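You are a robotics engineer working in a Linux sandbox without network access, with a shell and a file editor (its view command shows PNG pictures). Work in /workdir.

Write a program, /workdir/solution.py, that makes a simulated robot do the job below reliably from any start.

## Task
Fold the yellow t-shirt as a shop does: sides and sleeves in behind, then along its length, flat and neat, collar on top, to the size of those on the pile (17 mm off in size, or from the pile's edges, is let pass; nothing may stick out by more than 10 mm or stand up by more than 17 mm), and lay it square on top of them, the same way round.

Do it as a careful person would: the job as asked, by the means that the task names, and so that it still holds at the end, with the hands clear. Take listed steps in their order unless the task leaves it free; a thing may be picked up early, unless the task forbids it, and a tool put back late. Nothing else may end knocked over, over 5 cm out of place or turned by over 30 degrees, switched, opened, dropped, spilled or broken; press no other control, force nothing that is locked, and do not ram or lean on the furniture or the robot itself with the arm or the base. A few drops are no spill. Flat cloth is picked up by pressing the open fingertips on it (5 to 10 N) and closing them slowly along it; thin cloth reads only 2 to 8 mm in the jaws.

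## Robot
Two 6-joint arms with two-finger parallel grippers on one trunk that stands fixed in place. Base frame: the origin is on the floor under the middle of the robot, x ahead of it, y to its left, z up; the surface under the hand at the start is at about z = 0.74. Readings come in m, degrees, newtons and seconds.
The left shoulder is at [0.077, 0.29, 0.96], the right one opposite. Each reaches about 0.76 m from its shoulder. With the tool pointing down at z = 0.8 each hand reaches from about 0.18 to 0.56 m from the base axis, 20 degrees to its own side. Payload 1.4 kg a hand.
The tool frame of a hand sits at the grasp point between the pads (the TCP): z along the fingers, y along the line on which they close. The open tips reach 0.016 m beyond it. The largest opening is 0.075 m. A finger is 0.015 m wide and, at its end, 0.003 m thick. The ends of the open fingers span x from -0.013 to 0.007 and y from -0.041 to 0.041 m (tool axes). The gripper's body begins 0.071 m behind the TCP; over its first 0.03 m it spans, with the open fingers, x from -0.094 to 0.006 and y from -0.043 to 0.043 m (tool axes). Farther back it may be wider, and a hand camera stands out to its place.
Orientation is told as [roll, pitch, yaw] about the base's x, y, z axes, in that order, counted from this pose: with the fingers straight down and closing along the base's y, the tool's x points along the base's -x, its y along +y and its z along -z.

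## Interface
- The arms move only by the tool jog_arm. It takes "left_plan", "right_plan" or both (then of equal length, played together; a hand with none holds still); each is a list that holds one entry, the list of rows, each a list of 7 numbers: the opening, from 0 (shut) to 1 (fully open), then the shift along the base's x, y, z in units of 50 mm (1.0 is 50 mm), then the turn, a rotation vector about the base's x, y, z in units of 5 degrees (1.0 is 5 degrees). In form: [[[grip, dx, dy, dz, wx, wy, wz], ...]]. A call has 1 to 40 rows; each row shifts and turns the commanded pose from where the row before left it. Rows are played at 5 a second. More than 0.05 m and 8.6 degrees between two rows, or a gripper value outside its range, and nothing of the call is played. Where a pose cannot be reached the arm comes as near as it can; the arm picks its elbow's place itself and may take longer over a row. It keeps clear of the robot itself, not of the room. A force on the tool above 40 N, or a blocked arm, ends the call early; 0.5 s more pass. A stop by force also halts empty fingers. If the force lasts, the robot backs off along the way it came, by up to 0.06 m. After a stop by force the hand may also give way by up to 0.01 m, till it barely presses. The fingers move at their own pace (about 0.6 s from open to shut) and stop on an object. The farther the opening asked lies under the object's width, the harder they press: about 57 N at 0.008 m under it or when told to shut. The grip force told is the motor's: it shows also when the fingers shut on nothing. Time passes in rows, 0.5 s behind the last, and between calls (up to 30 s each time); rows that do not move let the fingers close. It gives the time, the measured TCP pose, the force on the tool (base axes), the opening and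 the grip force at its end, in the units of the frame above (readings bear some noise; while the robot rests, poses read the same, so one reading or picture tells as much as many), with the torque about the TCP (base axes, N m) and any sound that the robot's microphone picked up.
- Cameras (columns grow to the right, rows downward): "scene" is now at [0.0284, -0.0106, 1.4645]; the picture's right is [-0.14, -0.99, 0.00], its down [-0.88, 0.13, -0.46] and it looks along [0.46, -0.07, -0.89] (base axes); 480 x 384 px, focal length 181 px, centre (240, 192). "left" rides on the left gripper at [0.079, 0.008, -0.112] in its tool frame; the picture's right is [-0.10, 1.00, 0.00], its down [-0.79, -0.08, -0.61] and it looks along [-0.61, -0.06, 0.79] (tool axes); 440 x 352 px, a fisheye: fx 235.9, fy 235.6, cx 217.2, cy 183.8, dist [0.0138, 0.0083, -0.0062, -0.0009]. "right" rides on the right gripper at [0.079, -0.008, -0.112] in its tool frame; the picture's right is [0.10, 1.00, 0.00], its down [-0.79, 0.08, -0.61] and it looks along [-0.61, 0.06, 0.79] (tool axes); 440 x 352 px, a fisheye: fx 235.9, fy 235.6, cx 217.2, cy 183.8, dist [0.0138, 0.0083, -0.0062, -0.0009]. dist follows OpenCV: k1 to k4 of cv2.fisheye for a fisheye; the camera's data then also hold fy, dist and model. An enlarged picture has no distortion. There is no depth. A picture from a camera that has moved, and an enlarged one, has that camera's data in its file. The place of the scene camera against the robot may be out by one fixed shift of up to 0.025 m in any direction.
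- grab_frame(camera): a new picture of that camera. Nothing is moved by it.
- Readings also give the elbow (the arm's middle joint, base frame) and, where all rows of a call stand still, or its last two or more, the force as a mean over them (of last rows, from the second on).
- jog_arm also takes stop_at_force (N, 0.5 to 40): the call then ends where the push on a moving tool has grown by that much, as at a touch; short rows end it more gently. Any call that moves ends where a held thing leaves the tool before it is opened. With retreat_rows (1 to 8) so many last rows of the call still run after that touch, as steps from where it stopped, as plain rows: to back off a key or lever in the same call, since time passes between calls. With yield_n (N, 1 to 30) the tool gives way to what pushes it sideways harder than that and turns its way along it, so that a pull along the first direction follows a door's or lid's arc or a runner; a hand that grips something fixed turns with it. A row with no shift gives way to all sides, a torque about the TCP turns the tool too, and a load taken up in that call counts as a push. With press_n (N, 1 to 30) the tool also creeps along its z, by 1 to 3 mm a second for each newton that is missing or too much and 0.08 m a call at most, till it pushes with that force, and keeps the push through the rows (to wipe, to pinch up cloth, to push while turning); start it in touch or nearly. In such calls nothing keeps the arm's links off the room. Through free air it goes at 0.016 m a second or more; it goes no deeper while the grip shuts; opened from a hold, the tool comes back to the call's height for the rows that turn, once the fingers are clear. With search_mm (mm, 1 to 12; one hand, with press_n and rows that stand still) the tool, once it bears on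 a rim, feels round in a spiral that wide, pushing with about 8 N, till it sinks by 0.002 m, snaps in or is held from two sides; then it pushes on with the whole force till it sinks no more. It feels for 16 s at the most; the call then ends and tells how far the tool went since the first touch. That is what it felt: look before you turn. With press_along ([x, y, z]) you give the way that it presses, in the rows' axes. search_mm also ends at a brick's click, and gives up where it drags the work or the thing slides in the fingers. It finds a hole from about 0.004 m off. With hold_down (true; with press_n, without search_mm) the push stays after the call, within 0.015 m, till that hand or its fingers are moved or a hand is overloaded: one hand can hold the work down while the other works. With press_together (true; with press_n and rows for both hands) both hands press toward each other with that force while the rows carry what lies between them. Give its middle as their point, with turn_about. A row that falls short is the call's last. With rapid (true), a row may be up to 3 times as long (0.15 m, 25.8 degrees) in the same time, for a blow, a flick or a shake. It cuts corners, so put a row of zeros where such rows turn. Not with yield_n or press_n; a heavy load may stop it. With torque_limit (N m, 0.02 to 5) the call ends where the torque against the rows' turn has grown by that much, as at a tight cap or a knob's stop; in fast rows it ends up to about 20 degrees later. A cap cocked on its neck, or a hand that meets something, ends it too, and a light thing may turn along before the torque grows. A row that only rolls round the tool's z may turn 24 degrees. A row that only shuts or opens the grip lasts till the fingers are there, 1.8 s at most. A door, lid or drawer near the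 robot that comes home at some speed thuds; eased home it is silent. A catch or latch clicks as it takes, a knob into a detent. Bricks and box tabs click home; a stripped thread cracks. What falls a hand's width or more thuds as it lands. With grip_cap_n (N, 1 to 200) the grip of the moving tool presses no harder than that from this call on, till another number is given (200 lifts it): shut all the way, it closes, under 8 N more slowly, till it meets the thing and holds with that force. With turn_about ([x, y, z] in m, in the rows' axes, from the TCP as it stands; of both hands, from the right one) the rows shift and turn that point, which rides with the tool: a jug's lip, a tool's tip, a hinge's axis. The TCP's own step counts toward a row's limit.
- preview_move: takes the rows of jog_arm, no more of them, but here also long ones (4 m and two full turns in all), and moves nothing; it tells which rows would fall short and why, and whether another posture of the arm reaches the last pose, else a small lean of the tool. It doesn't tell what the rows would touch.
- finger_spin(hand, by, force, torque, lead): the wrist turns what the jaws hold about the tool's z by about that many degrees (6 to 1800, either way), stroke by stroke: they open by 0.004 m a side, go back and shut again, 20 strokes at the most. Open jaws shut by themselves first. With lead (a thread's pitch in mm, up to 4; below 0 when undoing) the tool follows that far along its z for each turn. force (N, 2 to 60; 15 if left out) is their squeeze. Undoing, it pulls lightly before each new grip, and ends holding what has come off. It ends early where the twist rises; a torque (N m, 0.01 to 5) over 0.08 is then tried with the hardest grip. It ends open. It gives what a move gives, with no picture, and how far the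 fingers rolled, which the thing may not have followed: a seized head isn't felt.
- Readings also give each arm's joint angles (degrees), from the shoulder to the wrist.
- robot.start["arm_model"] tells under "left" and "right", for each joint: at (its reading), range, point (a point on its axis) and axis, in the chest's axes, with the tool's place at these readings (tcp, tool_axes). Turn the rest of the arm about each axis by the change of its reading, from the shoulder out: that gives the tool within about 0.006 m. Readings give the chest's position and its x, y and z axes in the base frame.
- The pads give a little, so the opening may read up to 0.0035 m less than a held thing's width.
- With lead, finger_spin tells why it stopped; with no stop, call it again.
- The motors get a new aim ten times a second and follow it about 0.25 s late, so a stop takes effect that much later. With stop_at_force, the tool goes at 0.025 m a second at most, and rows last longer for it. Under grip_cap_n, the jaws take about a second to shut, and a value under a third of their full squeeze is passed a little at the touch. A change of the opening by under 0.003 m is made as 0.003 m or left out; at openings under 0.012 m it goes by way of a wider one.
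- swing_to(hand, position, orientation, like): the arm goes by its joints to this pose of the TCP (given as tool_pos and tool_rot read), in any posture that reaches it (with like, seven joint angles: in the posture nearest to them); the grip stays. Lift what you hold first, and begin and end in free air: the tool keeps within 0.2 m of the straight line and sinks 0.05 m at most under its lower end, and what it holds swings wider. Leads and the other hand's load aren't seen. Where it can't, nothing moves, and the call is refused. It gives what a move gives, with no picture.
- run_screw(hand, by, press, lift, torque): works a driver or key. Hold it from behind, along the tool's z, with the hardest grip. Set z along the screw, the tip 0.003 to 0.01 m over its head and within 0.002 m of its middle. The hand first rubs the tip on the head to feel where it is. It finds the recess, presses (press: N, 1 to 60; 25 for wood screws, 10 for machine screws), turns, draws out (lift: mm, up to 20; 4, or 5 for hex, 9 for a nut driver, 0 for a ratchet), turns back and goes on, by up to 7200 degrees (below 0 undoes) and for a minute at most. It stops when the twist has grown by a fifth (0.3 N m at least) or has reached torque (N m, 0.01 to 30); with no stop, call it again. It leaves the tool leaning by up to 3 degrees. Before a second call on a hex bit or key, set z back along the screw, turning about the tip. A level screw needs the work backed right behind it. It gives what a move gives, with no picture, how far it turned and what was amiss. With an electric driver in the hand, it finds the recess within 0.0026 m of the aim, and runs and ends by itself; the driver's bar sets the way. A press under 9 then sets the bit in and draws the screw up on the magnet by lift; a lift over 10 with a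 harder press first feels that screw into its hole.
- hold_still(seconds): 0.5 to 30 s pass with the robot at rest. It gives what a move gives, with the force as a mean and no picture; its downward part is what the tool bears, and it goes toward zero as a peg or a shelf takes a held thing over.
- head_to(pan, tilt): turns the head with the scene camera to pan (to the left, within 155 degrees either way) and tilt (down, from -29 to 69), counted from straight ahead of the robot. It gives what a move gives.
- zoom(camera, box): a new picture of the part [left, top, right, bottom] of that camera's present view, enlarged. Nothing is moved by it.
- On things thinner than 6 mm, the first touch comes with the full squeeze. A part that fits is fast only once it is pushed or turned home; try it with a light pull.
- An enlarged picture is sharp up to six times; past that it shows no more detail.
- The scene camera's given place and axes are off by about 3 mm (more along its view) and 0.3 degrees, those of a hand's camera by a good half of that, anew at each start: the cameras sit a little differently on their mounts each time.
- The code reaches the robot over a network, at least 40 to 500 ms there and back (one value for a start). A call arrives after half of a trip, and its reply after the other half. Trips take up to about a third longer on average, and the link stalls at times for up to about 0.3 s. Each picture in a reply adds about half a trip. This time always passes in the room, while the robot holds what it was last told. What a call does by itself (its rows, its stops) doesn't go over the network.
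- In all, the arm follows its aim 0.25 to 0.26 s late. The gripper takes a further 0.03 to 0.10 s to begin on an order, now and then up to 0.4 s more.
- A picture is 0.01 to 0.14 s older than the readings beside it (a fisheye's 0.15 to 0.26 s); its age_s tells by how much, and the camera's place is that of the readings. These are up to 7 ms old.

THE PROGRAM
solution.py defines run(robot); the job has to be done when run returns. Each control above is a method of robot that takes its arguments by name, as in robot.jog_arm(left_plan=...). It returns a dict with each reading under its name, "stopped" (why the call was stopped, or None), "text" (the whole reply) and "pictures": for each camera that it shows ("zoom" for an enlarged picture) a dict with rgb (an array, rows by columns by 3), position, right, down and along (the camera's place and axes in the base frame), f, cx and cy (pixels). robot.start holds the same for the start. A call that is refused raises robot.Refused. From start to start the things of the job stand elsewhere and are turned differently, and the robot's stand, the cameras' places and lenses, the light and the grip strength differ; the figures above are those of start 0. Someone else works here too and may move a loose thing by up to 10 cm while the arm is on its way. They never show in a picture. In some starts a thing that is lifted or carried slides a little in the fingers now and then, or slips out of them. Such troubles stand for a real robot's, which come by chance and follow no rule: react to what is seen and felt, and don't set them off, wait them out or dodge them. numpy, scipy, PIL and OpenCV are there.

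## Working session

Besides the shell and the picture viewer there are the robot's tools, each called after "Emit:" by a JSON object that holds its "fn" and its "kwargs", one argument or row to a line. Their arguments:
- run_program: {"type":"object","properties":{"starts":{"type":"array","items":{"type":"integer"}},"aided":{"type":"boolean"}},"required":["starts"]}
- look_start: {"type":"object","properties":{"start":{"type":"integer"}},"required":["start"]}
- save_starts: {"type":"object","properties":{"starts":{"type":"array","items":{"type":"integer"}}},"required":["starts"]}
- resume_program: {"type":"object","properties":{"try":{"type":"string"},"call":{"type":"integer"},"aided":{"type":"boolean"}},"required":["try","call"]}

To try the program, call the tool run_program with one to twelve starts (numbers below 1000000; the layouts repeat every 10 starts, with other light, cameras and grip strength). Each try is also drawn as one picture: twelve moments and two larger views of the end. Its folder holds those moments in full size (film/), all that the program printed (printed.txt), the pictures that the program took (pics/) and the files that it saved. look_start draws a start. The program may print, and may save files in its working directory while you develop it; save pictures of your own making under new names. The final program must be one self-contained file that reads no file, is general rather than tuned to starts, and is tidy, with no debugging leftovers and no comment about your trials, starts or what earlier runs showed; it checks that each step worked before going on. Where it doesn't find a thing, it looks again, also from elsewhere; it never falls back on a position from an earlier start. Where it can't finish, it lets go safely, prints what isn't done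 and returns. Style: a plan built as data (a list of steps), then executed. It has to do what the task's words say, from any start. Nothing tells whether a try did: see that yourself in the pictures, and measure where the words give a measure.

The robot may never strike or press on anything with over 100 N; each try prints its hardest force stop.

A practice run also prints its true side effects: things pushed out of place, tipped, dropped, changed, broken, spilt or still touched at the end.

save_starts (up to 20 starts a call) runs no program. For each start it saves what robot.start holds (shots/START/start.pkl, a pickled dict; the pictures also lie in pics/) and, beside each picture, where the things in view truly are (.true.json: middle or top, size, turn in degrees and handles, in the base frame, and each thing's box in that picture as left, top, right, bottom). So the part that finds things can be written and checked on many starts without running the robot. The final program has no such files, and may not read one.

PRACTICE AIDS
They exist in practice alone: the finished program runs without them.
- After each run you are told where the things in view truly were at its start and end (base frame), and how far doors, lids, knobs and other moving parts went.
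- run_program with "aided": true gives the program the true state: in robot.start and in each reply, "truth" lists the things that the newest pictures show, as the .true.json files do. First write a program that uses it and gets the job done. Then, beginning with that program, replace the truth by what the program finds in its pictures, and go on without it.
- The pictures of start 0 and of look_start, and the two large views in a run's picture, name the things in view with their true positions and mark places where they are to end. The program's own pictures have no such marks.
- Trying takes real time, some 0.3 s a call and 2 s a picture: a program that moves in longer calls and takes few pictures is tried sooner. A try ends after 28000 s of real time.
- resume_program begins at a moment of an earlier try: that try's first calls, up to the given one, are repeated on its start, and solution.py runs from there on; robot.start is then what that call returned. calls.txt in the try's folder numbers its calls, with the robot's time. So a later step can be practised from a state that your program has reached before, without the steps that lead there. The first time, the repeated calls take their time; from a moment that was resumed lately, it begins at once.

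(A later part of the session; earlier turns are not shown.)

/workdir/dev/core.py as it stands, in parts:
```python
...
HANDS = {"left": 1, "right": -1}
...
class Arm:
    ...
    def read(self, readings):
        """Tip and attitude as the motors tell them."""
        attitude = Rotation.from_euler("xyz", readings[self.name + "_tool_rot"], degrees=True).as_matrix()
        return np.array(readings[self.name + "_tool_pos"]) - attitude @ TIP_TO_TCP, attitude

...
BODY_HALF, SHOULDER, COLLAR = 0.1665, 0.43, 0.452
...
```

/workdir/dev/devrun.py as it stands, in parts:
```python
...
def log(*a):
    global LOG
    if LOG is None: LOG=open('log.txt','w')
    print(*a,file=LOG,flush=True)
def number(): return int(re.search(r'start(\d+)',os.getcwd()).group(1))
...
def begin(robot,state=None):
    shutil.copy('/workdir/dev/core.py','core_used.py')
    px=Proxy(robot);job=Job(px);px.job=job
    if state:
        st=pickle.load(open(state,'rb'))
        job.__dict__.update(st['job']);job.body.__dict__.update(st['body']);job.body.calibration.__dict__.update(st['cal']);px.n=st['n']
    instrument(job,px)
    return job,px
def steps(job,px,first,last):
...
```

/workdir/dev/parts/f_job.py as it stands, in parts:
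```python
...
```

```bash
cd /workdir && cat dev/parts/c_see.py dev/parts/d_cal.py
```

```text
# ---------------------------------------------------------------------------------------------
# Pictures

def yellow(r, g, b):
    """Above zero where a pixel shows the yellow shirt."""
    return np.minimum(0.55 * g - b, np.minimum(r - 0.92 * g, g - 0.55 * r)) - 2


def green(r, g, b):
    """Above zero where a pixel shows the top shirt of the pile."""
    return np.minimum(0.8 * g - r, 0.8 * g - b) - 2


def pixels_of(picture, points):
    """Where points appear in a picture without distortion."""
    rays = points - picture["position"]
    depth = rays @ picture["along"]
    return np.stack([picture["cx"] + picture["f"] * (rays @ picture["right"]) / depth,
                     picture["cy"] + picture["f"] * (rays @ picture["down"]) / depth], axis=-1)


def rays_of(picture, pixels):
    """Directions in which a fisheye camera sees pixels."""
    plane = (pixels + 0.5 - [picture["cx"], picture["cy"]]) / [picture["f"], picture["fy"]]
    radius = angle = np.linalg.norm(plane, axis=1) + 1e-9
    for _ in range(5):
        angle = radius / np.polyval([*picture["dist"][::-1], 1], angle ** 2)
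    local = np.column_stack([plane * (np.sin(angle) / radius)[:, None], np.cos(angle)])
    return local @ np.array([picture["right"], picture["down"], picture["along"]])


def score_of(rgb, colour):
    return colour(*cv2.split(cv2.GaussianBlur(rgb.astype(np.float32), (0, 0), 0.7)))


def largest_patch(mask):
    """The largest connected patch of a mask, with its holes filled."""
    mask = cv2.medianBlur(mask.astype(np.uint8), 5)
    contours, _ = cv2.findContours(mask, cv2.RETR_EXTERNAL, cv2.CHAIN_APPROX_NONE)
    patch = np.zeros_like(mask)
    if contours:
        cv2.drawContours(patch, [max(contours, key=cv2.contourArea)], 0, 1, cv2.FILLED)
    return patch


def border_of(patch):
    """The points (column, row) between the pixels of a patch and those beside it."""
    across = np.argwhere(patch[:, 1:] != patch[:, :-1])[:, ::-1] + [0.5, 0]
    down = np.argwhere(patch[1:] != patch[:-1])[:, ::-1] + [0, 0.5]
    return np.vstack([across, down])


class Outline:
    """The largest patch of a colour in a scene picture, seen from above on a level plane."""

    def __init__(self, picture, colour, low, high, level, cell):
        self.low, self.level, self.cell, self.colour = np.array(low), level, cell, colour
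        x, y = np.meshgrid(np.arange(low[0], high[0], cell), np.arange(low[1], high[1], cell))
        pixels = (pixels_of(picture, np.dstack([x, y, np.full_like(x, level)])) - 0.5).astype(np.float32)
        self.rgb = cv2.remap(picture["rgb"], pixels, None, cv2.INTER_LINEAR)
        self.patch = largest_patch(score_of(self.rgb, colour) > 0)
        self.area = self.patch.sum() * cell ** 2
        self.points = self.low + cell * border_of(self.patch)
        inside, outside = (cv2.distanceTransform(m, cv2.DIST_L2, cv2.DIST_MASK_PRECISE)
                           for m in (self.patch, 1 - self.patch))
        self.field = cell * (outside - inside + self.patch - 0.5)

    def distance(self, points):
        """How far points lie outside the patch."""
        return map_coordinates(self.field, ((points - self.low) / self.cell).T[::-1], order=1, mode="nearest")

    def inset(self, point, heading, depth):
        """A point moved along a heading so that the edge lies that deep ahead of it."""
        ways = np.arange(-0.02, depth + 0.03, 0.0005)
        beyond = np.flatnonzero(self.distance(point + ways[:, None] * unit(heading)) > 0)
        return point + (ways[beyond[0]] - depth) * unit(heading) if len(beyond) else point


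# ---------------------------------------------------------------------------------------------
# The shirts

HALF_PATTERN = np.array([(0, 0.1665), (0.264, 0.167), (0.2485, 0.205), (0.338, 0.26), (0.346, 0.255), (0.409, 0.141),
                         (0.441, 0.064), (0.452, 0.053), (0.439, 0.033), (0.4345, 0.0)])
PATTERN = np.vstack([HALF_PATTERN, HALF_PATTERN[-2::-1] * [1, -1]])
BODY_HALF, SHOULDER, COLLAR = 0.1665, 0.43, 0.452
MIDDLE = COLLAR / 2


def outside_polygon(polygon, points):
    """How far points lie outside a polygon."""
    edges = np.roll(polygon, -1, axis=0) - polygon
    rays = points[:, None] - polygon
    along = np.clip((rays * edges).sum(2) / (edges * edges).sum(1), 0, 1)
    distance = np.linalg.norm(rays - along[..., None] * edges, axis=2).min(1)
    spans = (rays[..., 1] < 0) != (rays[..., 1] < edges[:, 1])
    before = (rays[..., 1] * edges[:, 0] - rays[..., 0] * edges[:, 1]) * edges[:, 1] > 0
    return np.where((spans & before).sum(1) % 2, -distance, distance)


@dataclass
class Shirt:
    """Where a shirt lies, and where its creases are.

    The creases "left" and "right" hold their distance from the middle line at the hem and at the
    shoulder; the crease "end" holds its u at the left and at the right.
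    """
    centre: np.ndarray
    heading: float
    creases: dict = field(default_factory=dict)
    outline: Outline = None

    def at(self, u, v):
        return self.centre + (u - MIDDLE) * unit(self.heading) + v * unit(self.heading + 90)

    def local(self, points):
        return (points - self.centre) @ np.array([unit(self.heading), unit(self.heading + 90)]).T + [MIDDLE, 0]

    def half_width(self, side, u):
        hem, shoulder = self.creases.get(side, (BODY_HALF, BODY_HALF))
        return hem + (shoulder - hem) * u / SHOULDER

    def end(self, v):
        left, right = self.creases.get("end", (0, 0))
        return (left + right) / 2 + (left - right) * v / 0.19

    def across(self, u):
        """The v of the middle between the two side creases."""
        return (self.half_width("left", u) - self.half_width("right", u)) / 2 if len(self.creases) > 1 else 0.0

    @property
    def axis(self):
        """The heading of the line midway between the sides."""
        return self.heading + heading_of([SHOULDER, self.across(SHOULDER) - self.across(0)])

    @property
    def length(self):
        return COLLAR - self.end(0)

    @property
    def width(self):
        return sum(self.half_width(side, COLLAR - self.length / 2) for side in HANDS)

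    @property
    def middle(self):
        u = COLLAR - self.length / 2
        return self.at(u, self.across(u))

    def distance(self, points):
        """How far points lie outside the shirt as it should look with these creases."""
        local = self.local(points)
        u, v = local.T
        distances = [outside_polygon(PATTERN, local), self.end(v) - u]
        distances += [sign * v - self.half_width(side, u) for side, sign in HANDS.items() if side in self.creases]
        return np.max(distances, axis=0)

    def placed(self, outline, span):
        """This shirt, laid roughly on an outline and turned by up to span degrees."""
        grid = self.centre + np.mgrid[-0.3:0.3:0.015, -0.3:0.3:0.015].reshape(2, -1).T
        u, v = self.local(grid[self.distance(grid) < 0]).mean(0)
        weight = outline.low + outline.cell * np.argwhere(outline.patch).mean(0)[::-1]
        points = outline.points[::max(1, len(outline.points) // 100)]
        shirts = [replace(self, heading=self.heading + twist) for twist in range(-span, span + 1, 5)]
        shirts = [replace(shirt, centre=shirt.centre + weight - shirt.at(u, v)) for shirt in shirts]
        return min(shirts, key=lambda shirt: np.abs(shirt.distance(points)).mean())

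    def fitted(self, outline, camera=None):
        """This shirt, moved onto an outline. With the camera's place, also how much higher that truly is."""
        points = outline.points[::max(1, len(outline.points) // 300)]

        def shirt(x):
            return Shirt(x[:2], 100 * x[2], dict(zip(self.creases, x[4:].reshape(-1, 2))), outline)

        def misses(x):
            seen = points if camera is None else points + (points - camera[:2]) * x[3] / (camera[2] - outline.level)
            return np.r_[shirt(x).distance(seen), 0.02 * (x - guess)[3:]]

        x = guess = np.r_[self.centre, self.heading / 100, 0, np.ravel(list(self.creases.values()))]
        for loss, scale in ("soft_l1", 0.005), ("cauchy", 0.002):
            x = least_squares(misses, x, loss=loss, f_scale=scale, max_nfev=15, xtol=1e-4).x
        return shirt(x), x[3]


# ---------------------------------------------------------------------------------------------
# Hand and eye

class Calibration:
    """A running estimate of where the scene camera sees the robot's origin, and of the arms' joint errors.

    All places are kept as the scene camera sees them. Each sighting lays what a hand camera sees
    of a shirt's edge onto that edge as the scene camera saw it.
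    """
    CAMERA_SPREAD = 0.013
    JOINT_SPREAD = np.radians([0.6, 0.6, 0.8, 2.0, 2.0, 2.0])
    POSE_SPREAD = np.r_[[0.0025] * 3, np.radians([0.7] * 3)]
    JOINTS = {"left": slice(2, 8), "right": slice(8, 14)}

    def __init__(self, arms):
        self.arms = arms
        self.state = np.zeros(14)
        self.spread = np.diag(np.r_[[self.CAMERA_SPREAD] * 2, self.JOINT_SPREAD, self.JOINT_SPREAD] ** 2)

    @property
    def origin(self):
        return self.state[:2]

    @staticmethod
    def edge_rays(picture, colour):
        """Rays to the edges of a colour that border on neither the fingers nor the picture's rim."""
        patch = cv2.medianBlur((score_of(picture["rgb"], colour) > 0).astype(np.uint8), 5)
        blind = cv2.GaussianBlur(picture["rgb"].max(2), (0, 0), 1) < 0.3 * np.percentile(picture["rgb"].max(2), 80)
        blind = cv2.dilate(blind.astype(np.uint8), np.ones((7, 7), np.uint8))
        pixels = border_of(patch)
        return rays_of(picture, pixels[blind[tuple(pixels.astype(int).T[::-1])] == 0])

    def sight(self, arm, readings, picture, outline):
        """Refine the estimate from one hand camera's picture. False if the picture does not fit the outline."""
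        tip, attitude = arm.read(readings)
        model = np.zeros((6, 14))
        model[:2, :2] = np.eye(2)
        model[:, self.JOINTS[arm.name]] = arm.forward(arm.inverse(tip, attitude)[0])[2]
        expected = model @ self.state
        doubt = model @ self.spread @ model.T + np.diag(self.POSE_SPREAD ** 2)
        weight = np.linalg.inv(doubt)

        def landings(error, rays):
            spin = Rotation.from_rotvec(error[3:]).as_matrix()
            eye, rays = tip + error[:3] + spin @ (picture["position"] - tip), rays @ spin.T
            way = (outline.level - eye[2]) / np.minimum(rays[:, 2], -0.05)
            return eye[:2] + rays[:, :2] * way[:, None], way

        rays = self.edge_rays(picture, outline.colour)
        points, way = landings(expected, rays)
        near = np.flatnonzero((way < 0.33) & (np.abs(outline.distance(points)) < 0.05))
        if len(near) < 60:
            return False
        near = near[::max(1, len(near) // 250)]
        rays, blur = rays[near], 0.0007 + 0.04 * way[near] ** 2

        def misses(error):
            return outline.distance(landings(error, rays)[0]) / blur

        error = expected
        for scale in np.geomspace(15, 1.5, 14):
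            miss = misses(error)
            slope = np.array([misses(error + step) - misses(error - step) for step in 5e-4 * np.eye(6)]).T / 1e-3
            trust = min(1, 25 / len(miss)) * (1.5 / scale) / (1 + (miss / scale) ** 2)
            sharpness = weight + slope.T @ (slope * trust[:, None])
            error = error - np.linalg.solve(sharpness, slope.T @ (trust * miss) + weight @ (error - expected))
        self.fit = np.mean(np.abs(misses(error)) < 2.5), (error - expected) @ weight @ (error - expected)
        if self.fit[0] < 0.45 or self.fit[1] > 40:
            return False
        gain = self.spread @ model.T @ weight
        self.state = self.state + gain @ (error - expected)
        self.spread = self.spread - gain @ (doubt - np.linalg.inv(sharpness)) @ gain.T
        arm.leftover = error - model @ self.state
        for name, each in self.arms.items():
            each.origin, each.joint_error = self.origin, self.state[self.JOINTS[name]]
        self.last = expected, error, np.sqrt(np.diag(np.linalg.inv(sharpness)))
        return True
```

```bash
cd /workdir && cat dev/parts/e_body.py dev/parts/f_job.py
```

```text
class Body:
    """The robot's moves and looks."""
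    VIEWS = (0, 58), (-20, 58), (20, 58), (0, 45)
    TABLE_TOP = (0.12, -0.68), (0.95, 0.62)

    def __init__(self, robot):
        self.robot, self.readings = robot, robot.start
        self.arms = {name: Arm(name, robot.start) for name in HANDS}
        self.calibration = Calibration(self.arms)
        self.camera_rise = 0.0
        self.view = None

    def pose(self, hand):
        return self.arms[hand].pose

    def tip(self, hand):
        return self.arms[hand].tip(self.readings)

    def place(self, x, y):
        """A place given from the robot's origin."""
        return self.calibration.origin + [x, y]

    def move(self, waypoints, step=0.045, **options):
        """Lead the hands through their waypoints together; each leg takes one row or more."""
        paths = {hand: [] for hand in waypoints}
        for leg in zip(*waypoints.values()):
            ends = dict(zip(waypoints, leg))
            starts = {hand: path[-1] if path else self.pose(hand) for hand, path in paths.items()}
            changes = [np.subtract(ends[hand], starts[hand]) for hand in ends]
            count = int(max(max(np.linalg.norm(c[:3]) / step, np.linalg.norm(c[3:6]) / 7.5) for c in changes)) + 1
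            for hand, path in paths.items():
                path += between(starts[hand], ends[hand], count)
        plans = {hand: [] for hand in waypoints}
        for poses in zip(*paths.values()):
            rows = {hand: self.arms[hand].row(pose) for hand, pose in zip(paths, poses)}
            parts = int(max(max(np.linalg.norm(r[1:4]) / 0.98, np.linalg.norm(r[4:]) / 1.7) for r in rows.values())) + 1
            for hand, row in rows.items():
                plans[hand] += [[float(row[0]), *map(float, row[1:] / parts)]] * parts
        for first in range(0, max(map(len, plans.values())), 40):
            self.readings = self.robot.jog_arm(
                **{hand + "_plan": [plan[first:first + 40]] for hand, plan in plans.items()}, **options)
            stop = self.readings["stopped"] or "out of reach" in self.readings["text"] and "out of reach"
            if stop:
                for hand in waypoints:
                    self.arms[hand].restart(self.readings)
                raise Trouble(f"a move ended early ({stop})")

    def park(self):
        """Take both hands up and out to the sides, where they hide nothing."""
        waypoints = {}
        for hand, sign in HANDS.items():
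            now, rest = self.pose(hand), Pose(0.2, 0.52 * sign, 0.92)
            if np.linalg.norm(now.xy - rest.xy) > 0.01:
                waypoints[hand] = [now.but(z=max(now.z, 0.86), push=0), rest]
        if waypoints:
            self.move(waypoints)

    def hover(self, poses, outline, height=0.03):
        """Bring the hands over their poses and sight the outline from there."""
        self.move({hand: [pose.but(z=0.88, push=0), pose.but(push=0).moved(up=height)] for hand, pose in poses.items()})
        for hand in poses:
            picture = self.robot.grab_frame(camera=hand)["pictures"][hand]
            if not self.calibration.sight(self.arms[hand], self.readings, picture, outline):
                raise Trouble(f"the {hand} hand does not find the shirt where it was seen")

    def scene(self, reply, name):
        picture = reply["pictures"][name]
        return {**picture, "position": np.add(picture["position"], [0, 0, self.camera_rise])}

    def survey(self, colour, level):
        """An enlarged scene picture of the largest patch of a colour, and that patch's outline."""
        self.park()
        for view in self.VIEWS:
            if view != self.view:
                self.robot.head_to(pan=view[0], tilt=view[1])
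                self.view = view
            wide = self.robot.grab_frame(camera="scene")
            rough = Outline(self.scene(wide, "scene"), colour, *self.TABLE_TOP, level, 0.004)
            if rough.area < 0.015:
                continue
            low, high = rough.points.min(0), rough.points.max(0)
            corners = [[x, y, level] for x in (low[0], high[0]) for y in (low[1], high[1])]
            pixels = pixels_of(self.scene(wide, "scene"), np.array(corners))
            box = np.r_[pixels.min(0) - 8, pixels.max(0) + 8].clip(0, [480, 384] * 2)
            picture = self.scene(self.robot.zoom(camera="scene", box=box.tolist()), "zoom")
            return picture, Outline(picture, colour, low - 0.06, high + 0.06, level, 0.001)
        raise Trouble(f"the {colour.__name__} shirt is nowhere to be seen")


# ---------------------------------------------------------------------------------------------
# The job

PILE_TOP = TABLE + 0.045
K = dict(lag=5, hem_u=0.022, gap=dict(left=0.045, right=0.045), push=5.0, hem_inset=0.03, sleeve=(0.362, 0.182), sleeve_turn=0, side_roll=(40, 40), side_allow=(0.008, 0.02),
         side_z=0.014, side_arc=0.8, phi=0, end_inset=0.021, end_side=0.018, end_roll=35, end_z=0.024,
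         end_x=0.32, end_pitch=25, end_dip=5, end_arc=0.75, end_allow=0.0)


class Grip(NamedTuple):
    """A pinch: the inner finger stays on its spot while the outer one closes in from a heading."""
    spot: np.ndarray
    outwards: float
    yaw: float
    pitch: float = 0.0
    dip: float = 0.0        # how far the jaws tilt, so that the outer finger stands lower
    gap: float = 0.045

    @property
    def roll_sign(self):
        """The sign of a roll that leans the wrist away from the outer finger."""
        return np.sign(wrapped(self.outwards - self.yaw))

    def pose(self, gap, z):
        xy = self.spot + unit(self.outwards) * max(gap / 2, 0.002)
        return Pose(*xy, z, self.yaw, self.pitch, -self.roll_sign * self.dip, gap, K['push'])


class Job:
    def __init__(self, robot):
        self.body = Body(robot)
        self.shirt = self.pile = None

    # Looking

    def look_at_shirt(self):
        level = TABLE + 0.003 + 0.003 * len(self.shirt.creases)
        _, outline = self.body.survey(yellow, level)
        self.shirt, _ = self.shirt.placed(outline, 60).fitted(outline)
        return self.shirt

    def look_at_pile(self):
        _, outline = self.body.survey(green, PILE_TOP)
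        guess = Shirt(np.zeros(2), 0.0, {"left": (0.095, 0.095), "right": (0.095, 0.095), "end": (MIDDLE, MIDDLE)})
        self.pile, _ = guess.placed(outline, 80).fitted(outline)
        return self.pile

    def find_things(self):
        """Find the flat shirt, whose pattern also gives the camera's true height, and the pile."""
        picture, outline = self.body.survey(yellow, TABLE + 0.003)
        self.shirt, rise = Shirt(np.zeros(2), 0.0).placed(outline, 180).fitted(outline, picture["position"])
        self.body.camera_rise += rise
        self.look_at_shirt()
        self.look_at_pile()

    # Handling cloth

    def pinch(self, grips, outline, z=TABLE + 0.002):
        """Pinch up the cloth with both hands. Returns the poses in which they hold it."""
        body = self.body
        opened = {hand: grip.pose(grip.gap, z) for hand, grip in grips.items()}
        body.hover(opened, outline)
        body.move({hand: [opened[hand].but(push=0).moved(up=0.012), opened[hand].but(push=0),
                          opened[hand].but(push=2.5), opened[hand],
                          *between(opened[hand], grip.pose(0, z), 6), grip.pose(0, z)]
                   for hand, grip in grips.items()})
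        for hand in grips:
            if body.readings[hand + "_opening"] < 0.0008:
                raise Trouble(f"the {hand} hand caught no cloth")
        return {hand: Pose(*body.tip(hand)[:2], z + 0.002, *body.pose(hand)[3:6]) for hand in grips}

    def let_go(self, away):
        """Open the jaws a little and draw the fingers out along the cloth."""
        waypoints = {}
        for hand, heading in away.items():
            pose = self.body.pose(hand).but(gap=0.018)
            waypoints[hand] = [pose, pose, pose, pose.moved(0.015 * unit(heading), 0.003),
                               pose.moved(0.03 * unit(heading), 0.015), pose.moved(0.035 * unit(heading), 0.06)]
        self.body.move(waypoints)

    # Steps

    def slide(self, centre, heading, holds, pitch=0, via=None):
        """Slide and turn the shirt under two shut hands. A hold is (u, v, yaw from the shirt's heading)."""
        body, start = self.body, self.shirt

        def fingers(shirt, hand):
            u, v, yaw = holds[hand]
            return Pose(*shirt.at(u, v), TABLE + 0.003, shirt.heading + yaw, pitch, push=3.0)

        body.hover({hand: fingers(start, hand) for hand in holds}, start.outline)
        goal, twist = body.place(*centre), heading - start.axis
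        lag = K["lag"] * np.clip(twist / 30, -1, 1)
        stops = [start, Shirt(goal, start.heading + twist + lag), Shirt(goal, start.heading + twist)]
        if via:
            stops.insert(1, Shirt(body.place(*via), start.heading + 0.45 * twist))
        states = [start]
        for a, b in zip(stops, stops[1:]):
            count = 1 + int(max(np.linalg.norm(b.centre - a.centre) / 0.025, abs(b.heading - a.heading) / 6.5))
            states += map(Shirt, np.linspace(a.centre, b.centre, count + 1)[1:], np.linspace(a.heading, b.heading, count + 1)[1:])
        waypoints = {}
        for hand in holds:
            path = [fingers(state, hand) for state in states]
            first, last = path[0].but(push=0), path[-1].but(push=0)
            waypoints[hand] = [first.moved(up=0.012), first, *path, path[-1], last, last.moved(up=0.02), last.moved(up=0.06)]
        body.move(waypoints)
        self.shirt = replace(start, heading=heading)
        self.look_at_shirt()

    def fold_side(self, side):
        """Fold a side with its sleeve over onto the back; the right hand takes the hem, the left the sleeve."""
        shirt, sign = self.shirt, HANDS[side]
        outwards = shirt.heading + 90 * sign
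        spots = {"right": (K["hem_u"], BODY_HALF - K["hem_inset"]), "left": K["sleeve"]}
        turned = {"right": 0, "left": -sign * K["sleeve_turn"]}
        places = {hand: shirt.at(u, sign * v) for hand, (u, v) in spots.items()}
        places["right"] = shirt.outline.inset(places["right"], shirt.heading + 180, K["hem_u"])
        places["right"] = shirt.outline.inset(places["right"], outwards, K["hem_inset"])
        grips = {hand: Grip(place, outwards + turned[hand], shirt.heading - 90 - 90 * HANDS[hand] + turned[hand], gap=K["gap"][hand])
                 for hand, place in places.items()}
        held = self.pinch(grips, shirt.outline)
        waypoints, lines = {}, {}
        for i, (hand, (u, v)) in enumerate(spots.items()):
            width = self.pile.width - 0.006 * (1 - u / SHOULDER)
            line = width / 2
            for other in shirt.creases:
                line += np.clip(width / 2 - shirt.half_width(other, u), -0.008, 0.008)
            travel = 2 * (v - line) - K["side_allow"][i]
            end = held[hand].moved(-travel * unit(outwards)).but(
                z=TABLE + K["side_z"] + 0.004 * i * (1 + len(shirt.creases)), roll=grips[hand].roll_sign * K["side_roll"][i],
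                yaw=held[hand].yaw - 2 * turned[hand])
            waypoints[hand], lines[hand] = arc(held[hand], end, K["side_arc"] * travel / 2, 12), line
        self.lines = lines
        self.body.move(waypoints)
        self.let_go({hand: outwards + 180 - turned[hand] for hand in grips})
        self.shirt = replace(shirt, creases={**shirt.creases, side: (lines["right"], lines["left"])})
        self.look_at_shirt()

    def fold_length(self):
        """Fold the hem, which lies away from the robot, over to the shoulders."""
        shirt = self.shirt
        outwards = shirt.axis - 180
        inset = K["end_inset"]
        grips = {}
        for hand, side in ("left", "right"), ("right", "left"):
            sign = HANDS[hand]
            spot = shirt.at(inset, HANDS[side] * (shirt.half_width(side, inset) - K["end_side"]))
            heading = outwards + sign * K["phi"]
            grips[hand] = Grip(spot, heading, heading - 90 * sign, K["end_pitch"], K["end_dip"])
        held = self.pinch(grips, shirt.outline, TABLE + 0.004)
        crease = COLLAR - self.pile.length - 0.003
        travel = 2 * (crease - inset) - 0.008 - K["end_allow"]
        draw = max(0.01, self.body.place(K["end_x"], 0)[0] + travel - np.mean([pose.x for pose in held.values()]))
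        waypoints = {}
        for hand, sign in HANDS.items():
            drawn = held[hand].moved(draw * unit(outwards)).but(z=TABLE + 0.035, pitch=20, roll=0)
            end = drawn.moved(-travel * unit(outwards)).but(
                z=TABLE + K["end_z"], yaw=drawn.yaw - 2 * sign * K["phi"], pitch=K["end_pitch"], roll=grips[hand].roll_sign * K["end_roll"])
            waypoints[hand] = [held[hand].moved(up=0.008), *between(held[hand].moved(up=0.012), drawn, 6), drawn,
                               *arc(drawn, end, K["end_arc"] * travel / 2, 18)]
        self.body.move(waypoints)
        self.let_go({hand: outwards + 180 - sign * K["phi"] for hand, sign in HANDS.items()})
        self.shirt = replace(shirt, creases={**shirt.creases, "end": (crease, crease)})
        self.look_at_shirt()


class Step(NamedTuple):
    what: str
    action: Callable
    settings: dict = {}


PLAN = [
    Step("find the shirt and the pile", Job.find_things),
    Step("turn the shirt across the table", Job.slide,
         dict(centre=(0.47, 0.07), heading=90, via=(0.465, 0.12), holds={"left": (0.3, 0.11, -55), "right": (0.09, -0.1, -30)})),
    Step("fold the near side in", Job.fold_side, dict(side="left")),
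    Step("draw the shirt nearer", Job.slide,
         dict(centre=(0.35, 0.06), heading=90, holds={"left": (0.33, -0.09, -180), "right": (0.07, -0.09, 0)})),
    Step("fold the far side in", Job.fold_side, dict(side="right")),
    Step("turn the collar towards the robot", Job.slide,
         dict(centre=(0.345, 0.0), heading=180, via=(0.37, 0.06), holds={"left": (0.25, 0, -180), "right": (0.05, 0, -90)}, pitch=15)),
    Step("fold the hem up to the shoulders", Job.fold_length),
]
```

```bash
cd /workdir && cat dev/devrun.py solution.py dev/dry.py dev/build.py dev/fitview.py dev/mont.py; ls runs dev
```

```text
import os,re,time,pickle,shutil,copy,traceback,numpy as np,cv2
import core
from core import *
np.set_printoptions(precision=1,suppress=True,linewidth=200)
LOG=None
def log(*a):
    global LOG
    if LOG is None: LOG=open('log.txt','w')
    print(*a,file=LOG,flush=True)
def number(): return int(re.search(r'start(\d+)',os.getcwd()).group(1))
def mm(x): return np.round(np.array(x,float)*1000,1)
class Proxy:
    def __init__(s,r,n=0): s.r=r;s.start=r.start;s.Refused=r.Refused;s.n=n;s.tag='';s.t0=time.time();s.job=None;s.truth=None;s.k=0
    def __getattr__(s,name):
        def call(**k):
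            import sys
            s.n+=1;r=getattr(s.r,name)(**k)
            for t in r.get('truth') or []:
                if 'yellow' in t['name']: s.truth=t
            if name=='jog_arm':
                f=sys._getframe(2).f_code.co_name
                for h in HANDS:
                    if h+'_plan' in k and (f!='park' or r['stopped']):
                        a=s.job.body.arms[h]
                        log(f"  {s.n:3d} {f[:10]:10s} t={r['time_s']:.0f} w={time.time()-s.t0:.0f} {h[0]} p={np.round(np.array(a.pose[:3])*1000).astype(int)} o={np.round(a.pose[3:6]).astype(int)} err={mm(a.tip(r)-a.pose[:3])} F={np.array(r[h+'_ft_force'])} op={r[h+'_opening']*1000:.1f} gf={r[h+'_grasp_force']:.0f}"+(f" STOP={r['stopped']}" if r['stopped'] else ''))
                ex=[l for l in r['text'].split('\n') if l and not re.match(r'(time_s|left_|right_|chest|head|left joints|right joints)',l)]
                if ex: log('     ',ex)
            for c,p in (r.get('pictures') or {}).items():
                if c!='scene':
                    nm=f'{s.tag}_{s.n:03d}_{c}'
                    cv2.imwrite(nm+'.png',p['rgb'][...,::-1])
                    if c=='zoom': p={**p,'position':np.add(p['position'],[0,0,s.job.body.camera_rise])}
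                    pickle.dump((p,r.get('truth'),{k:v for k,v in s.job.body.readings.items() if k not in('pictures','text')}),open(nm+'.pkl','wb'))
            return r
        return call
def describe(s):
    d=s.distance(s.outline.points)
    return f"c={mm(s.centre)} h={s.heading:.1f} ax={s.axis:.1f} "+' '.join(f'{k}={mm(v)}' for k,v in s.creases.items())+f" W={s.width*1000:.0f} L={s.length*1000:.0f} res={np.abs(d).mean()*1000:.1f} out={d.max()*1000:.1f} in={d.min()*1000:.1f}"
def instrument(job,px):
    for name in('look_at_shirt','look_at_pile'):
        def f(*a,old=getattr(job,name),name=name,**k):
            s=old(*a,**k);log(f'  {px.n:3d} {name[8:]}',describe(s),*(['top',px.truth['top_z']] if px.truth else []));return s
        setattr(job,name,f)
    cal=job.body.calibration
    def sight(arm,*a,old=cal.sight,**k):
        ok=old(arm,*a,**k);u=np.r_[[1000]*3,[57.3]*3]
        log(f'  {px.n:3d} sight',arm.name[0],ok,np.round(getattr(cal,'fit',0),2),*(('innov',(cal.last[1]-cal.last[0])*u,'sd',cal.last[2]*u) if ok else ()));return ok
    cal.sight=sight
def save(job,px,i):
    b=job.body
    st=dict(job={k:v for k,v in job.__dict__.items() if k!='body' and not callable(v)},body={k:v for k,v in b.__dict__.items() if k not in('robot','calibration','readings')},
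            cal={k:v for k,v in b.calibration.__dict__.items() if not callable(v)},n=px.n)
    pickle.dump(st,open(f'state_{i}.pkl','wb'));log(f'== state {i} saved at call {px.n}')
def begin(robot,state=None):
    shutil.copy('/workdir/dev/core.py','core_used.py')
    px=Proxy(robot);job=Job(px);px.job=job
    if state:
        st=pickle.load(open(state,'rb'))
        job.__dict__.update(st['job']);job.body.__dict__.update(st['body']);job.body.calibration.__dict__.update(st['cal']);px.n=st['n']
    instrument(job,px)
    return job,px
def steps(job,px,first,last):
    for i,st in list(enumerate(core.PLAN))[first:last]:
        px.tag=f's{i}';log('##',i,st.what)
        try: st.action(job,**st.settings)
        except Trouble as e:
            log('TROUBLE',e);print('TROUBLE',i,e)
            try: px.zoom(camera='scene',box=[120,80,400,304])
            except Exception: pass
            return False
        save(job,px,i)
    return True
import sys; sys.path.insert(0,'/workdir/dev')
from devrun import *
V={0:dict(hem_inset=.03),
   1:dict(hem_inset=.025,lag=8),
   2:dict(hem_inset=.02,lag=8,push=8,sleeve=(0.37,0.17)),
   3:dict(hem_inset=.036,lag=11,side_roll=(0,0)),
   4:dict(hem_inset=.036,lag=3,gap=dict(left=.03,right=.03),sleeve=(0.365,0.19)),
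   5:dict(hem_inset=.03,lag=0,hem_u=.012,gap=dict(left=.04,right=.04),sleeve=(0.328,0.212))}
def run(robot):
    K.update(V[number()//100]);log(K)
    job,px=begin(robot)
    def close(tag,hands=HANDS):
        t=px.tag;px.tag=t+tag
        for h in hands: px.zoom(camera=h,box=[130,90,330,250])
        px.tag=t
    def pinch(grips,outline,z=TABLE+.002,old=job.pinch):
        try: r=old(grips,outline,z)
        except Trouble as e:
            log('no cloth?');r={hand: Pose(*job.body.tip(hand)[:2], z + 0.002, *job.body.pose(hand)[3:6]) for hand in grips}
        close('a');return r
    job.pinch=pinch
    def let_go(*a,old=job.let_go):
        close('b');old(*a)
    job.let_go=let_go
    steps(job,px,0,3)
# dry run: fake robot, reports reach / clearance margins of every move
import sys;sys.path.insert(0,'/workdir/dev')
import build,core,pickle
from core import *
def box(x,y,z,n=4): return np.array([[a,b,c] for a in np.linspace(*x,n) for b in np.linspace(*y,n) for c in np.linspace(*z,n)])
HANDPTS=np.vstack([box((-.006,.094),(-.043,.043),(.087,.12)),box((-.1,-.065),(-.022,.022),(.108,.148),3),box((.014,.074),(-.03,.03),(.12,.2),3),box((-.007,.013),(-.01,.01),(.0,.08),2)])
def body_points(arm,q):
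    tip,R,_=arm.forward(q);P=HANDPTS@R.T+tip
    a=turn('z',q[0]);b=a@turn('y',q[1]);c=b@turn('y',q[2]);d=c@turn('y',q[3])
    p2=arm.shoulder+.02*a[:,0]+UPPER_ARM*b[:,2];p3=p2+c@FOREARM;p4=p3-WRIST*d[:,2]
    L=np.vstack([np.linspace(p2,p3,7),np.linspace(p3,p4,3)])
    return P,L
def margins(arms,qs):
    from scipy.spatial.distance import cdist
    B={h:body_points(arms[h],qs[h]) for h in qs};m={}
    for h,(P,L) in B.items():
        q=np.degrees(qs[h])
        m[h[0]+'plate']=min(np.maximum(P[:,0]-.17,P[:,2]-.85).min(),np.maximum(L[-1,0]-.21,L[-1,2]-.89))*1000
        m[h[0]+'table']=(P[:-8,2].min()-.74)*1000
        m[h[0]+'J6']=118-abs(q[5]);m[h[0]+'J5']=90-abs(q[4]);m[h[0]+'J4']=min(178+q[3],5-q[3])
    (P,L),(Q,M)=B['left'],B['right']
    m['hands']=min(cdist(P,Q).min(),cdist(P,M).min()-.04,cdist(L,Q).min()-.04,cdist(L,M).min()-.08)*1000
    return m
class Fake:
    def __init__(s,start): s.start=start;s.t=0
    def jog_arm(s,**k):
        n=len([v for kk,v in k.items() if 'plan' in kk][0][0]);s.t+=n*.2+.7
        A=s.job.body.arms;r={'stopped':None,'text':''}
        for h,a in A.items():
            tip,R,_=a.forward(a.q);r[h+'_tool_pos']=tip+R@TIP_TO_TCP;r[h+'_tool_rot']=Rotation.from_matrix(R).as_euler('xyz',degrees=True);r[h+'_opening']=.003;r[h+'_grasp_force']=0
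        return r
    def head_to(s,**k): pass
    def grab_frame(s,camera): return {'pictures':{camera:None}}
def make(start):
    st=pickle.load(open(f'/workdir/shots/{start}/start.pkl','rb'))
    import json,glob
    T={t['name']:t for t in json.load(open(glob.glob(f'/workdir/shots/{start+10*(start==4)}/pics/*scene*.true.json')[0]))['things']}
    f=Fake(st);job=Job(f);f.job=job
    y=T['yellow t-shirt'];C=np.array(y['own_corners'])[:,:2];o=(C[0]+C[1])/2;u=np.array(y['neck'][:2])-o;u/=np.linalg.norm(u)
    job.shirt=Shirt(o+u*MIDDLE,heading_of(u))
    g=T['folded green t-shirt'];h=g['yaw']+90
    job.pile=Shirt(np.array(g['centre'][:2])-unit(h)*(COLLAR-.1145-MIDDLE),h,{'left':(.0945,.0945),'right':(.0945,.0945),'end':(.223,.223)})
    job.body.calibration.sight=lambda *a:True
    job.look_at_shirt=lambda:(job.body.park(),job.shirt)[1]
    job.look_at_pile=lambda:(job.body.park(),job.pile)[1]
    rec={h:[] for h in HANDS}
    for h,a in job.body.arms.items():
        def row(p,a=a,h=h,old=a.row):
            r=old(p);rec[h].append((a.q.copy(),np.degrees(Rotation.from_matrix(a.forward(a.q)[1]@p.attitude.T).magnitude())));return r
        a.row=row
    old=job.body.move;job.worst={}
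    def move(w,*a,**k):
        for h in rec: rec[h].clear()
        old(w,*a,**k);A=job.body.arms;M={}
        for i in range(max(map(len,rec.values()))):
            m=margins(A,{h:rec[h][i][0] if rec[h] else A[h].q for h in rec})
            for h in rec: m[h[0]+'lean']=-rec[h][i][1] if rec[h] else 0
            for kk,v in m.items():
                if v<M.get(kk,(1e9,))[0]: M[kk]=(v,i)
        for kk,v in M.items(): job.worst[kk]=min(job.worst.get(kk,1e9),v[0])
        if job.verbose: print(f'     {sys._getframe(1).f_code.co_name:12s} n={i+1:3d}',' '.join(f'{kk}={v[0]:.0f}@{v[1]}' for kk,v in M.items() if v[0]<(-.5 if 'lean' in kk else 12 if 'J' in kk else 35)))
    job.body.move=move
    return job,f
if __name__=='__main__':
    for a in sys.argv[2:]: exec(a)
    starts=eval(sys.argv[1]);W={}
    for start in starts:
        job,f=make(start);job.verbose=len(starts)==1
        job.body.park()
        for i,st in enumerate(PLAN[1:]):
            if job.verbose: print(st.what,f'{f.t:.0f}')
            job.worst={}
            st.action(job,**st.settings)
            if st.action is Job.slide: job.shirt=replace(job.shirt,centre=np.array(st.settings['centre']))
            if hasattr(job,'fake_after'): job.fake_after(st)
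            for k,v in job.worst.items():
                if v<W.setdefault(st.what,{}).get(k,(1e9,))[0]: W[st.what][k]=(v,start)
    for w,M in W.items(): print(w,':',' '.join(f'{kk}={v[0]:.0f}#{v[1]}' for kk,v in M.items() if v[0]<(-.5 if 'lean' in kk else 12 if 'J' in kk else 35)))
    print('time',f.t)
import glob
src=''.join(open(f).read() for f in sorted(glob.glob('/workdir/dev/parts/*.py')))
open('/workdir/dev/core.py','w').write(src)
# fitview.py run_dir:state ... : ortho of the last outline with the fitted model
import sys,glob,pickle;sys.path.insert(0,'/workdir/dev')
from core import *
o=dict(c=3,s=1.0,w=.6,h=.6,k=0,m=1);ims=[]
for a in sys.argv[1:]:
    if a[1]=='=': o[a[0]]=float(a[2:]);continue
    for f in sorted(glob.glob(a)):
        st=pickle.load(open(f,'rb'));S=st['job']['pile' if o['k'] else 'shirt'];O=S.outline
        c=(O.points.min(0)+O.points.max(0))/2;r=.001/o['s']
        X,Y=np.meshgrid(np.arange(c[0]+o['h']/2,c[0]-o['h']/2,-r),np.arange(c[1]+o['w']/2,c[1]-o['w']/2,-r),indexing='ij')
        im=cv2.remap(O.rgb,((X-O.low[0])/O.cell).astype('f4'),((Y-O.low[1])/O.cell).astype('f4'),cv2.INTER_CUBIC)[...,::-1].copy()
        if o['m']:
            d=S.distance(np.c_[X[::2,::2].ravel(),Y[::2,::2].ravel()]).reshape(X[::2,::2].shape)
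            im[::2,::2][np.abs(d)<r]=(0,0,255)
        t=f.split('/');lab=t[-2].split('start')[-1]+' '+t[-1][:-4]
        cv2.putText(im,lab,(4,16),0,0.55,(0,0,0),3);cv2.putText(im,lab,(4,16),0,0.55,(255,255,255),1);ims.append(im)
cols=int(o['c']);h=max(i.shape[0] for i in ims);w=max(i.shape[1] for i in ims)
M=np.zeros((-(-len(ims)//cols)*h,cols*w,3),np.uint8)
for k,im in enumerate(ims): M[k//cols*h:k//cols*h+im.shape[0],k%cols*w:k%cols*w+im.shape[1]]=im
cv2.imwrite('/workdir/dev/m.png',M);print(M.shape)
import sys,glob,cv2,numpy as np,os
args=sys.argv[1:]
cols=3;sc=1.0
fs=[]
for a in args:
    if a.startswith('c='): cols=int(a[2:])
    elif a.startswith('s='): sc=float(a[2:])
    else: fs+=sorted(glob.glob(a))
ims=[]
for f in fs:
    im=cv2.imread(f)
    im=cv2.resize(im,None,fx=sc,fy=sc,interpolation=cv2.INTER_AREA if sc<1 else cv2.INTER_CUBIC)
    t=f.split('/');lab=(t[-2].split('start')[-1]+' ' if len(t)>1 else '')+t[-1][:-4]
    cv2.putText(im,lab,(4,14),0,0.5,(0,0,0),3);cv2.putText(im,lab,(4,14),0,0.5,(255,255,255),1)
    ims.append(im)
h=max(i.shape[0] for i in ims);w=max(i.shape[1] for i in ims)
rows=-(-len(ims)//cols)
M=np.zeros((rows*h,cols*w,3),np.uint8)
for k,im in enumerate(ims):
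    M[k//cols*h:k//cols*h+im.shape[0],k%cols*w:k%cols*w+im.shape[1]]=im
cv2.imwrite('/workdir/dev/m.png',M)
print(len(ims),M.shape)
dev:
__pycache__
an1.py
an2.py
an3.py
an4.py
arm0.py
arm1.py
build.py
col.py
core.py
devrun.py
dry.py
fitview.py
kin.py
lib0.py
lib1.py
lib2.py
m.png
mont.py
om.py
parts
vis0.py

runs:
002_start1
003_start0
004_start0
005_start16
005_start26
005_start36
005_start6
006_start0
006_start1
006_start12
006_start15
006_start4
006_start6
006_start7
006_start8
007_start1
007_start11
007_start14
007_start21
007_start24
007_start34
007_start37
007_start4
007_start43
007_start44
007_start54
007_start56
008_start14
008_start24
008_start34
008_start4
009_start3
009_start8
010_start104
010_start204
010_start4
011_start4
012_start104
012_start204
012_start304
012_start4
012_start404
012_start504
```

View /workdir/start0/pics/000_scene.png

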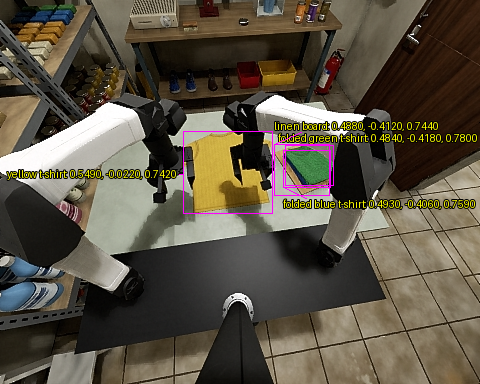

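```bash
cd /workdir && cat runs/012_start304/log.txt; cat shots/0/pics/*scene*.true.json | head -150; ls shots
```

```text
{'lag': 11, 'hem_u': 0.022, 'gap': {'left': 0.045, 'right': 0.045}, 'push': 5.0, 'hem_inset': 0.036, 'sleeve': (0.362, 0.182), 'sleeve_turn': 0, 'side_roll': (0, 0), 'side_allow': (0.008, 0.02), 'side_z': 0.014, 'side_arc': 0.8, 'phi': 0, 'end_inset': 0.021, 'end_side': 0.018, 'end_roll': 35, 'end_z': 0.024, 'end_x': 0.32, 'end_pitch': 25, 'end_dip': 5, 'end_arc': 0.75, 'end_allow': 0.0}
## 0 find the shirt and the pile
    6 shirt c=[480.3   7. ] h=7.7 ax=7.7  W=333 L=452 res=0.6 out=2.9 in=-2.1 top 0.748
    8 pile c=[ 341.3 -383.2] h=-7.7 ax=-7.2 left=[71.2 87. ] right=[86.4 94.9] end=[229.2 226.8] W=177 L=224 res=1.4 out=3.8 in=-9.5 top 0.748
== state 0 saved at call 8
## 1 turn the shirt across the table
    9 hover      t=10 w=16 l p=[539 126 773] o=[-47   0   0] err=[-3.   0.5 -2.2] F=[-2.7  0.   0.6] op=0.0 gf=45
    9 hover      t=10 w=16 r p=[ 359 -110  773] o=[-22   0   0] err=[-1.3  0.8  0.9] F=[-0.6 -0.8  3.8] op=0.0 gf=44
   10 sight l True [1.  2.6] innov [-11.4   0.7   4.6   1.1   0.6   2.4] sd [1.8 1.1 2.6 0.9 1.  0.4]
   11 sight r True [1.  0.7] innov [-2.9 -8.1  0.  -1.2  0.2 -0. ] sd [0.9 1.8 3.4 1.5 1.1 0.7]
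   12 slide      t=16 w=73 l p=[351 138 803] o=[35  0  0] err=[ 0.2 -2.9  3.9] F=[ 1.1 -0.9 -3.3] op=0.0 gf=44
   12 slide      t=16 w=73 r p=[561 -72 803] o=[60  0  0] err=[-2.2 -1.9 -2.7] F=[-6.5 -4.1 -2.5] op=0.0 gf=45
   15 shirt c=[460.4  67.7] h=93.7 ax=93.7  W=333 L=452 res=1.9 out=4.7 in=-7.5 top 0.748
== state 1 saved at call 15
## 2 fold the near side in
   16 hover      t=24 w=84 l p=[248 190 772] o=[-86   0   0] err=[-4.3 -0.3 -1.6] F=[0.9 0.3 4.6] op=45.1 gf=0
   16 hover      t=24 w=84 r p=[ 320 -143  772] o=[94  0  0] err=[-3.8  2.9  0.5] F=[0.7 0.8 2.2] op=45.1 gf=0
   17 sight r True [1.  0.5] innov [-1.9  1.3  0.9  0.3  0.3 -0.3] sd [1.1 1.2 2.8 1.3 1.  0.5]
   18 sight l True [1.  2.6] innov [ 4.3  2.6  0.6  0.9 -0.9  0.3] sd [1.5 1.4 1.5 0.7 0.9 0.5]
   19 pinch      t=27 w=123 l p=[268 192 742] o=[-86   0   0] err=[-5.3  2.9  1.7] F=[-4.8  0.9  9.2] op=2.1 gf=58
   19 pinch      t=27 w=123 r p=[ 340 -142  742] o=[94  0  0] err=[-7.2 -1.3  1.1] F=[-5.  -1.9  8. ] op=3.2 gf=58
   22 fold_side  t=31 w=166 l p=[431 205 758] o=[-86   0   0] err=[0.  1.2 1.9] F=[-7.4  0.9  1.6] op=1.8 gf=58
   22 fold_side  t=31 w=166 r p=[ 415 -138  754] o=[94  0  0] err=[-1.5  0.9  2.2] F=[-5.7 -2.6  2.2] op=3.2 gf=57
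   25 let_go     t=38 w=224 l p=[465 208 818] o=[-86   0   0] err=[-2.5  0.1 -2.5] F=[-0.6  0.8 -3.7] op=17.8 gf=0
   25 let_go     t=38 w=224 r p=[ 449 -136  814] o=[94  0  0] err=[ 1.6 -0.7 -1.5] F=[ 1.5  1.  -1.9] op=18.2 gf=0
   28 shirt c=[450.   64.5] h=93.4 ax=93.4 left=[93.5 88.5] W=257 L=452 res=1.2 out=3.0 in=-7.1 top 0.768
== state 2 saved at call 28
{"time_s": 0.0, "things": [{"name": "yellow t-shirt", "centre": [0.549, -0.022, 0.742], "corners": [[0.316, 0.142, 0.742], [0.32, -0.191, 0.742], [0.667, -0.273, 0.743], [0.661, 0.232, 0.743]], "top_z": 0.748, "own_corners": [[0.32, -0.191, 0.742], [0.316, 0.142, 0.742], [0.661, 0.232, 0.743], [0.667, -0.273, 0.743]], "lies_open": 1.0, "neck": [0.752, -0.019, 0.742], "box": [183, 131, 272, 213]}, {"name": "folded green t-shirt", "centre": [0.484, -0.418, 0.78], "size": [0.189, 0.229, 0.021], "yaw": -74.0, "tilt": 0, "foot_top_z": [0.77, 0.791], "box": [285, 145, 333, 185]}, {"name": "folded blue t-shirt", "centre": [0.493, -0.406, 0.759], "size": [0.189, 0.229, 0.021], "yaw": -76.0, "tilt": 0, "foot_top_z": [0.747, 0.771], "box": [283, 150, 330, 187]}, {"name": "linen board", "centre": [0.488, -0.412, 0.744], "size": [0.22, 0.26, 0.009], "yaw": -75.0, "tilt": 0, "foot_top_z": [0.74, 0.749], "box": [274, 144, 329, 195]}]}0
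1
10
11
12
13
14
15
16
17
18
19
2
3
4
5
6
7
8
9
```

```bash
cd /workdir && python - <<'E'
import re
p='dev/parts/f_job.py';s=open(p).read()
s=s.replace("K = dict(lag=5,","K = dict(lag=7,").replace("hem_inset=0.03,","hem_inset=0.036,").replace("side_roll=(40, 40)","side_roll=(0, 0)").replace("end_inset=0.021","end_inset=0.036")
s=s.replace("width = self.pile.width - 0.006 * (1 - u / SHOULDER)","width = self.pile.width + 0.008 - 0.006 * (1 - u / SHOULDER)")
open(p,'w').write(s)
E
python dev/dry.py 'range(10)'
cat > solution.py <<'E'
import sys; sys.path.insert(0,'/workdir/dev')
from devrun import *
V={0:dict(),
   1:dict(side_roll=(30,0)),
   2:dict(sleeve=(0.355,0.19),side_arc=.6)}
def run(robot):
    K.update(V[number()//100]);log(K)
    job,px=begin(robot)
    def close(tag,hands=HANDS):
        t=px.tag;px.tag=t+tag
        for h in hands: px.zoom(camera=h,box=[110,60,330,240])
        px.tag=t
    def let_go(*a,old=job.let_go):
        close('b');old(*a)
    job.let_go=let_go
    steps(job,px,0,7)
E
```

```text
Traceback (most recent call last):
  File "/workdir/dev/dry.py", line 73, in <module>
    st.action(job,**st.settings)
    ~~~~~~~~~^^^^^^^^^^^^^^^^^^^
  File "/workdir/dev/core.py", line 656, in fold_side
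    places["right"] = shirt.outline.inset(places["right"], shirt.heading + 180, K["hem_u"])
                      ^^^^^^^^^^^^^^^^^^^
AttributeError: 'NoneType' object has no attribute 'inset'
```

Emit:
{"fn": "run_program", "kwargs": {
  "starts": [4,100,207],
  "aided": true
}}

```text
start 4: the program ran to its end; ended at 97 s after 55 calls; force stops 0; side effects: shirt is still touched; picture: runs/013_start4/film.png
truly, at the start (base frame, m): yellow t-shirt middle [0.497, 0.01, 0.742], its own corners (two of the hem, then the upper outer ends) [[0.29, -0.186, 0.742], [0.245, 0.144, 0.742], [0.577, 0.275, 0.743], [0.645, -0.225, 0.743]], the middle of its top edge [0.698, 0.037, 0.742], 100% lying open; folded green t-shirt middle [0.469, -0.4, 0.78], turned -98.0 degrees; folded blue t-shirt middle [0.479, -0.404, 0.759], turned -100.0 degrees
truly, at the end (base frame, m): yellow t-shirt middle [0.366, 0.038, 0.748], its own corners (two of the hem, then the upper outer ends) [[0.594, 0.017, 0.76], [0.561, -0.015, 0.764], [0.229, 0.024, 0.762], [0.251, 0.122, 0.753]], the middle of its top edge [0.177, 0.088, 0.742], 51% lying open; folded blue t-shirt middle [0.479, -0.404, 0.759], turned -100.0 degrees; linen board middle [0.475, -0.396, 0.744], turned -99.0 degrees; folded green t-shirt middle [0.469, -0.4, 0.78], turned -98.0 degrees
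TROUBLE 6 the right hand does not find the shirt where it was seen

start 100: the program ran to its end; ended at 88 s after 55 calls; force stops 0; side effects: shirt is still touched; picture: runs/013_start100/film.png
truly, at the start (base frame, m): yellow t-shirt middle [0.549, -0.022, 0.742], its own corners (two of the hem, then the upper outer ends) [[0.32, -0.191, 0.742], [0.316, 0.142, 0.742], [0.661, 0.232, 0.743], [0.667, -0.273, 0.743]], the middle of its top edge [0.752, -0.019, 0.742], 100% lying open; folded green t-shirt middle [0.484, -0.418, 0.78], turned -74.0 degrees; folded blue t-shirt middle [0.493, -0.406, 0.759], turned -76.0 degrees; linen board middle [0.488, -0.412, 0.744], turned -75.0 degrees
truly, at the end (base frame, m): yellow t-shirt middle [0.348, 0.016, 0.748], its own corners (two of the hem, then the upper outer ends) [[0.57, 0.028, 0.758], [0.553, -0.046, 0.756], [0.222, 0.0, 0.752], [0.237, 0.089, 0.755]], the middle of its top edge [0.162, 0.065, 0.742], 53% lying open; folded blue t-shirt middle [0.493, -0.406, 0.759], turned -76.0 degrees; linen board middle [0.488, -0.412, 0.744], turned -75.0 degrees; folded green t-shirt middle [0.484, -0.418, 0.78], turned -74.0 degrees
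TROUBLE 6 the right hand does not find the shirt where it was seen

start 207: the program ran to its end; ended at 55 s after 38 calls; force stops 0; side effects: shirt is still touched; picture: runs/013_start207/film.png
truly, at the start (base frame, m): yellow t-shirt middle [0.481, 0.055, 0.742], its own corners (two of the hem, then the upper outer ends) [[0.239, -0.095, 0.742], [0.262, 0.237, 0.742], [0.613, 0.298, 0.743], [0.578, -0.205, 0.743]], the middle of its top edge [0.683, 0.04, 0.742], 100% lying open; folded green t-shirt middle [0.473, -0.44, 0.78], turned -120.0 degrees; folded blue t-shirt middle [0.482, -0.436, 0.759], turned -122.0 degrees; linen board middle [0.48, -0.438, 0.744], turned -121.0 degrees
truly, at the end (base frame, m): yellow t-shirt middle [0.391, 0.068, 0.745], its own corners (two of the hem, then the upper outer ends) [[0.5, -0.163, 0.743], [0.321, -0.161, 0.757], [0.343, 0.192, 0.754], [0.605, 0.188, 0.743]], the middle of its top edge [0.369, 0.269, 0.742], 78% lying open; linen board middle [0.48, -0.438, 0.744], turned -121.0 degrees; folded green t-shirt middle [0.473, -0.44, 0.78], turned -120.0 degrees
TROUBLE 4 the left hand caught no cloth
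```

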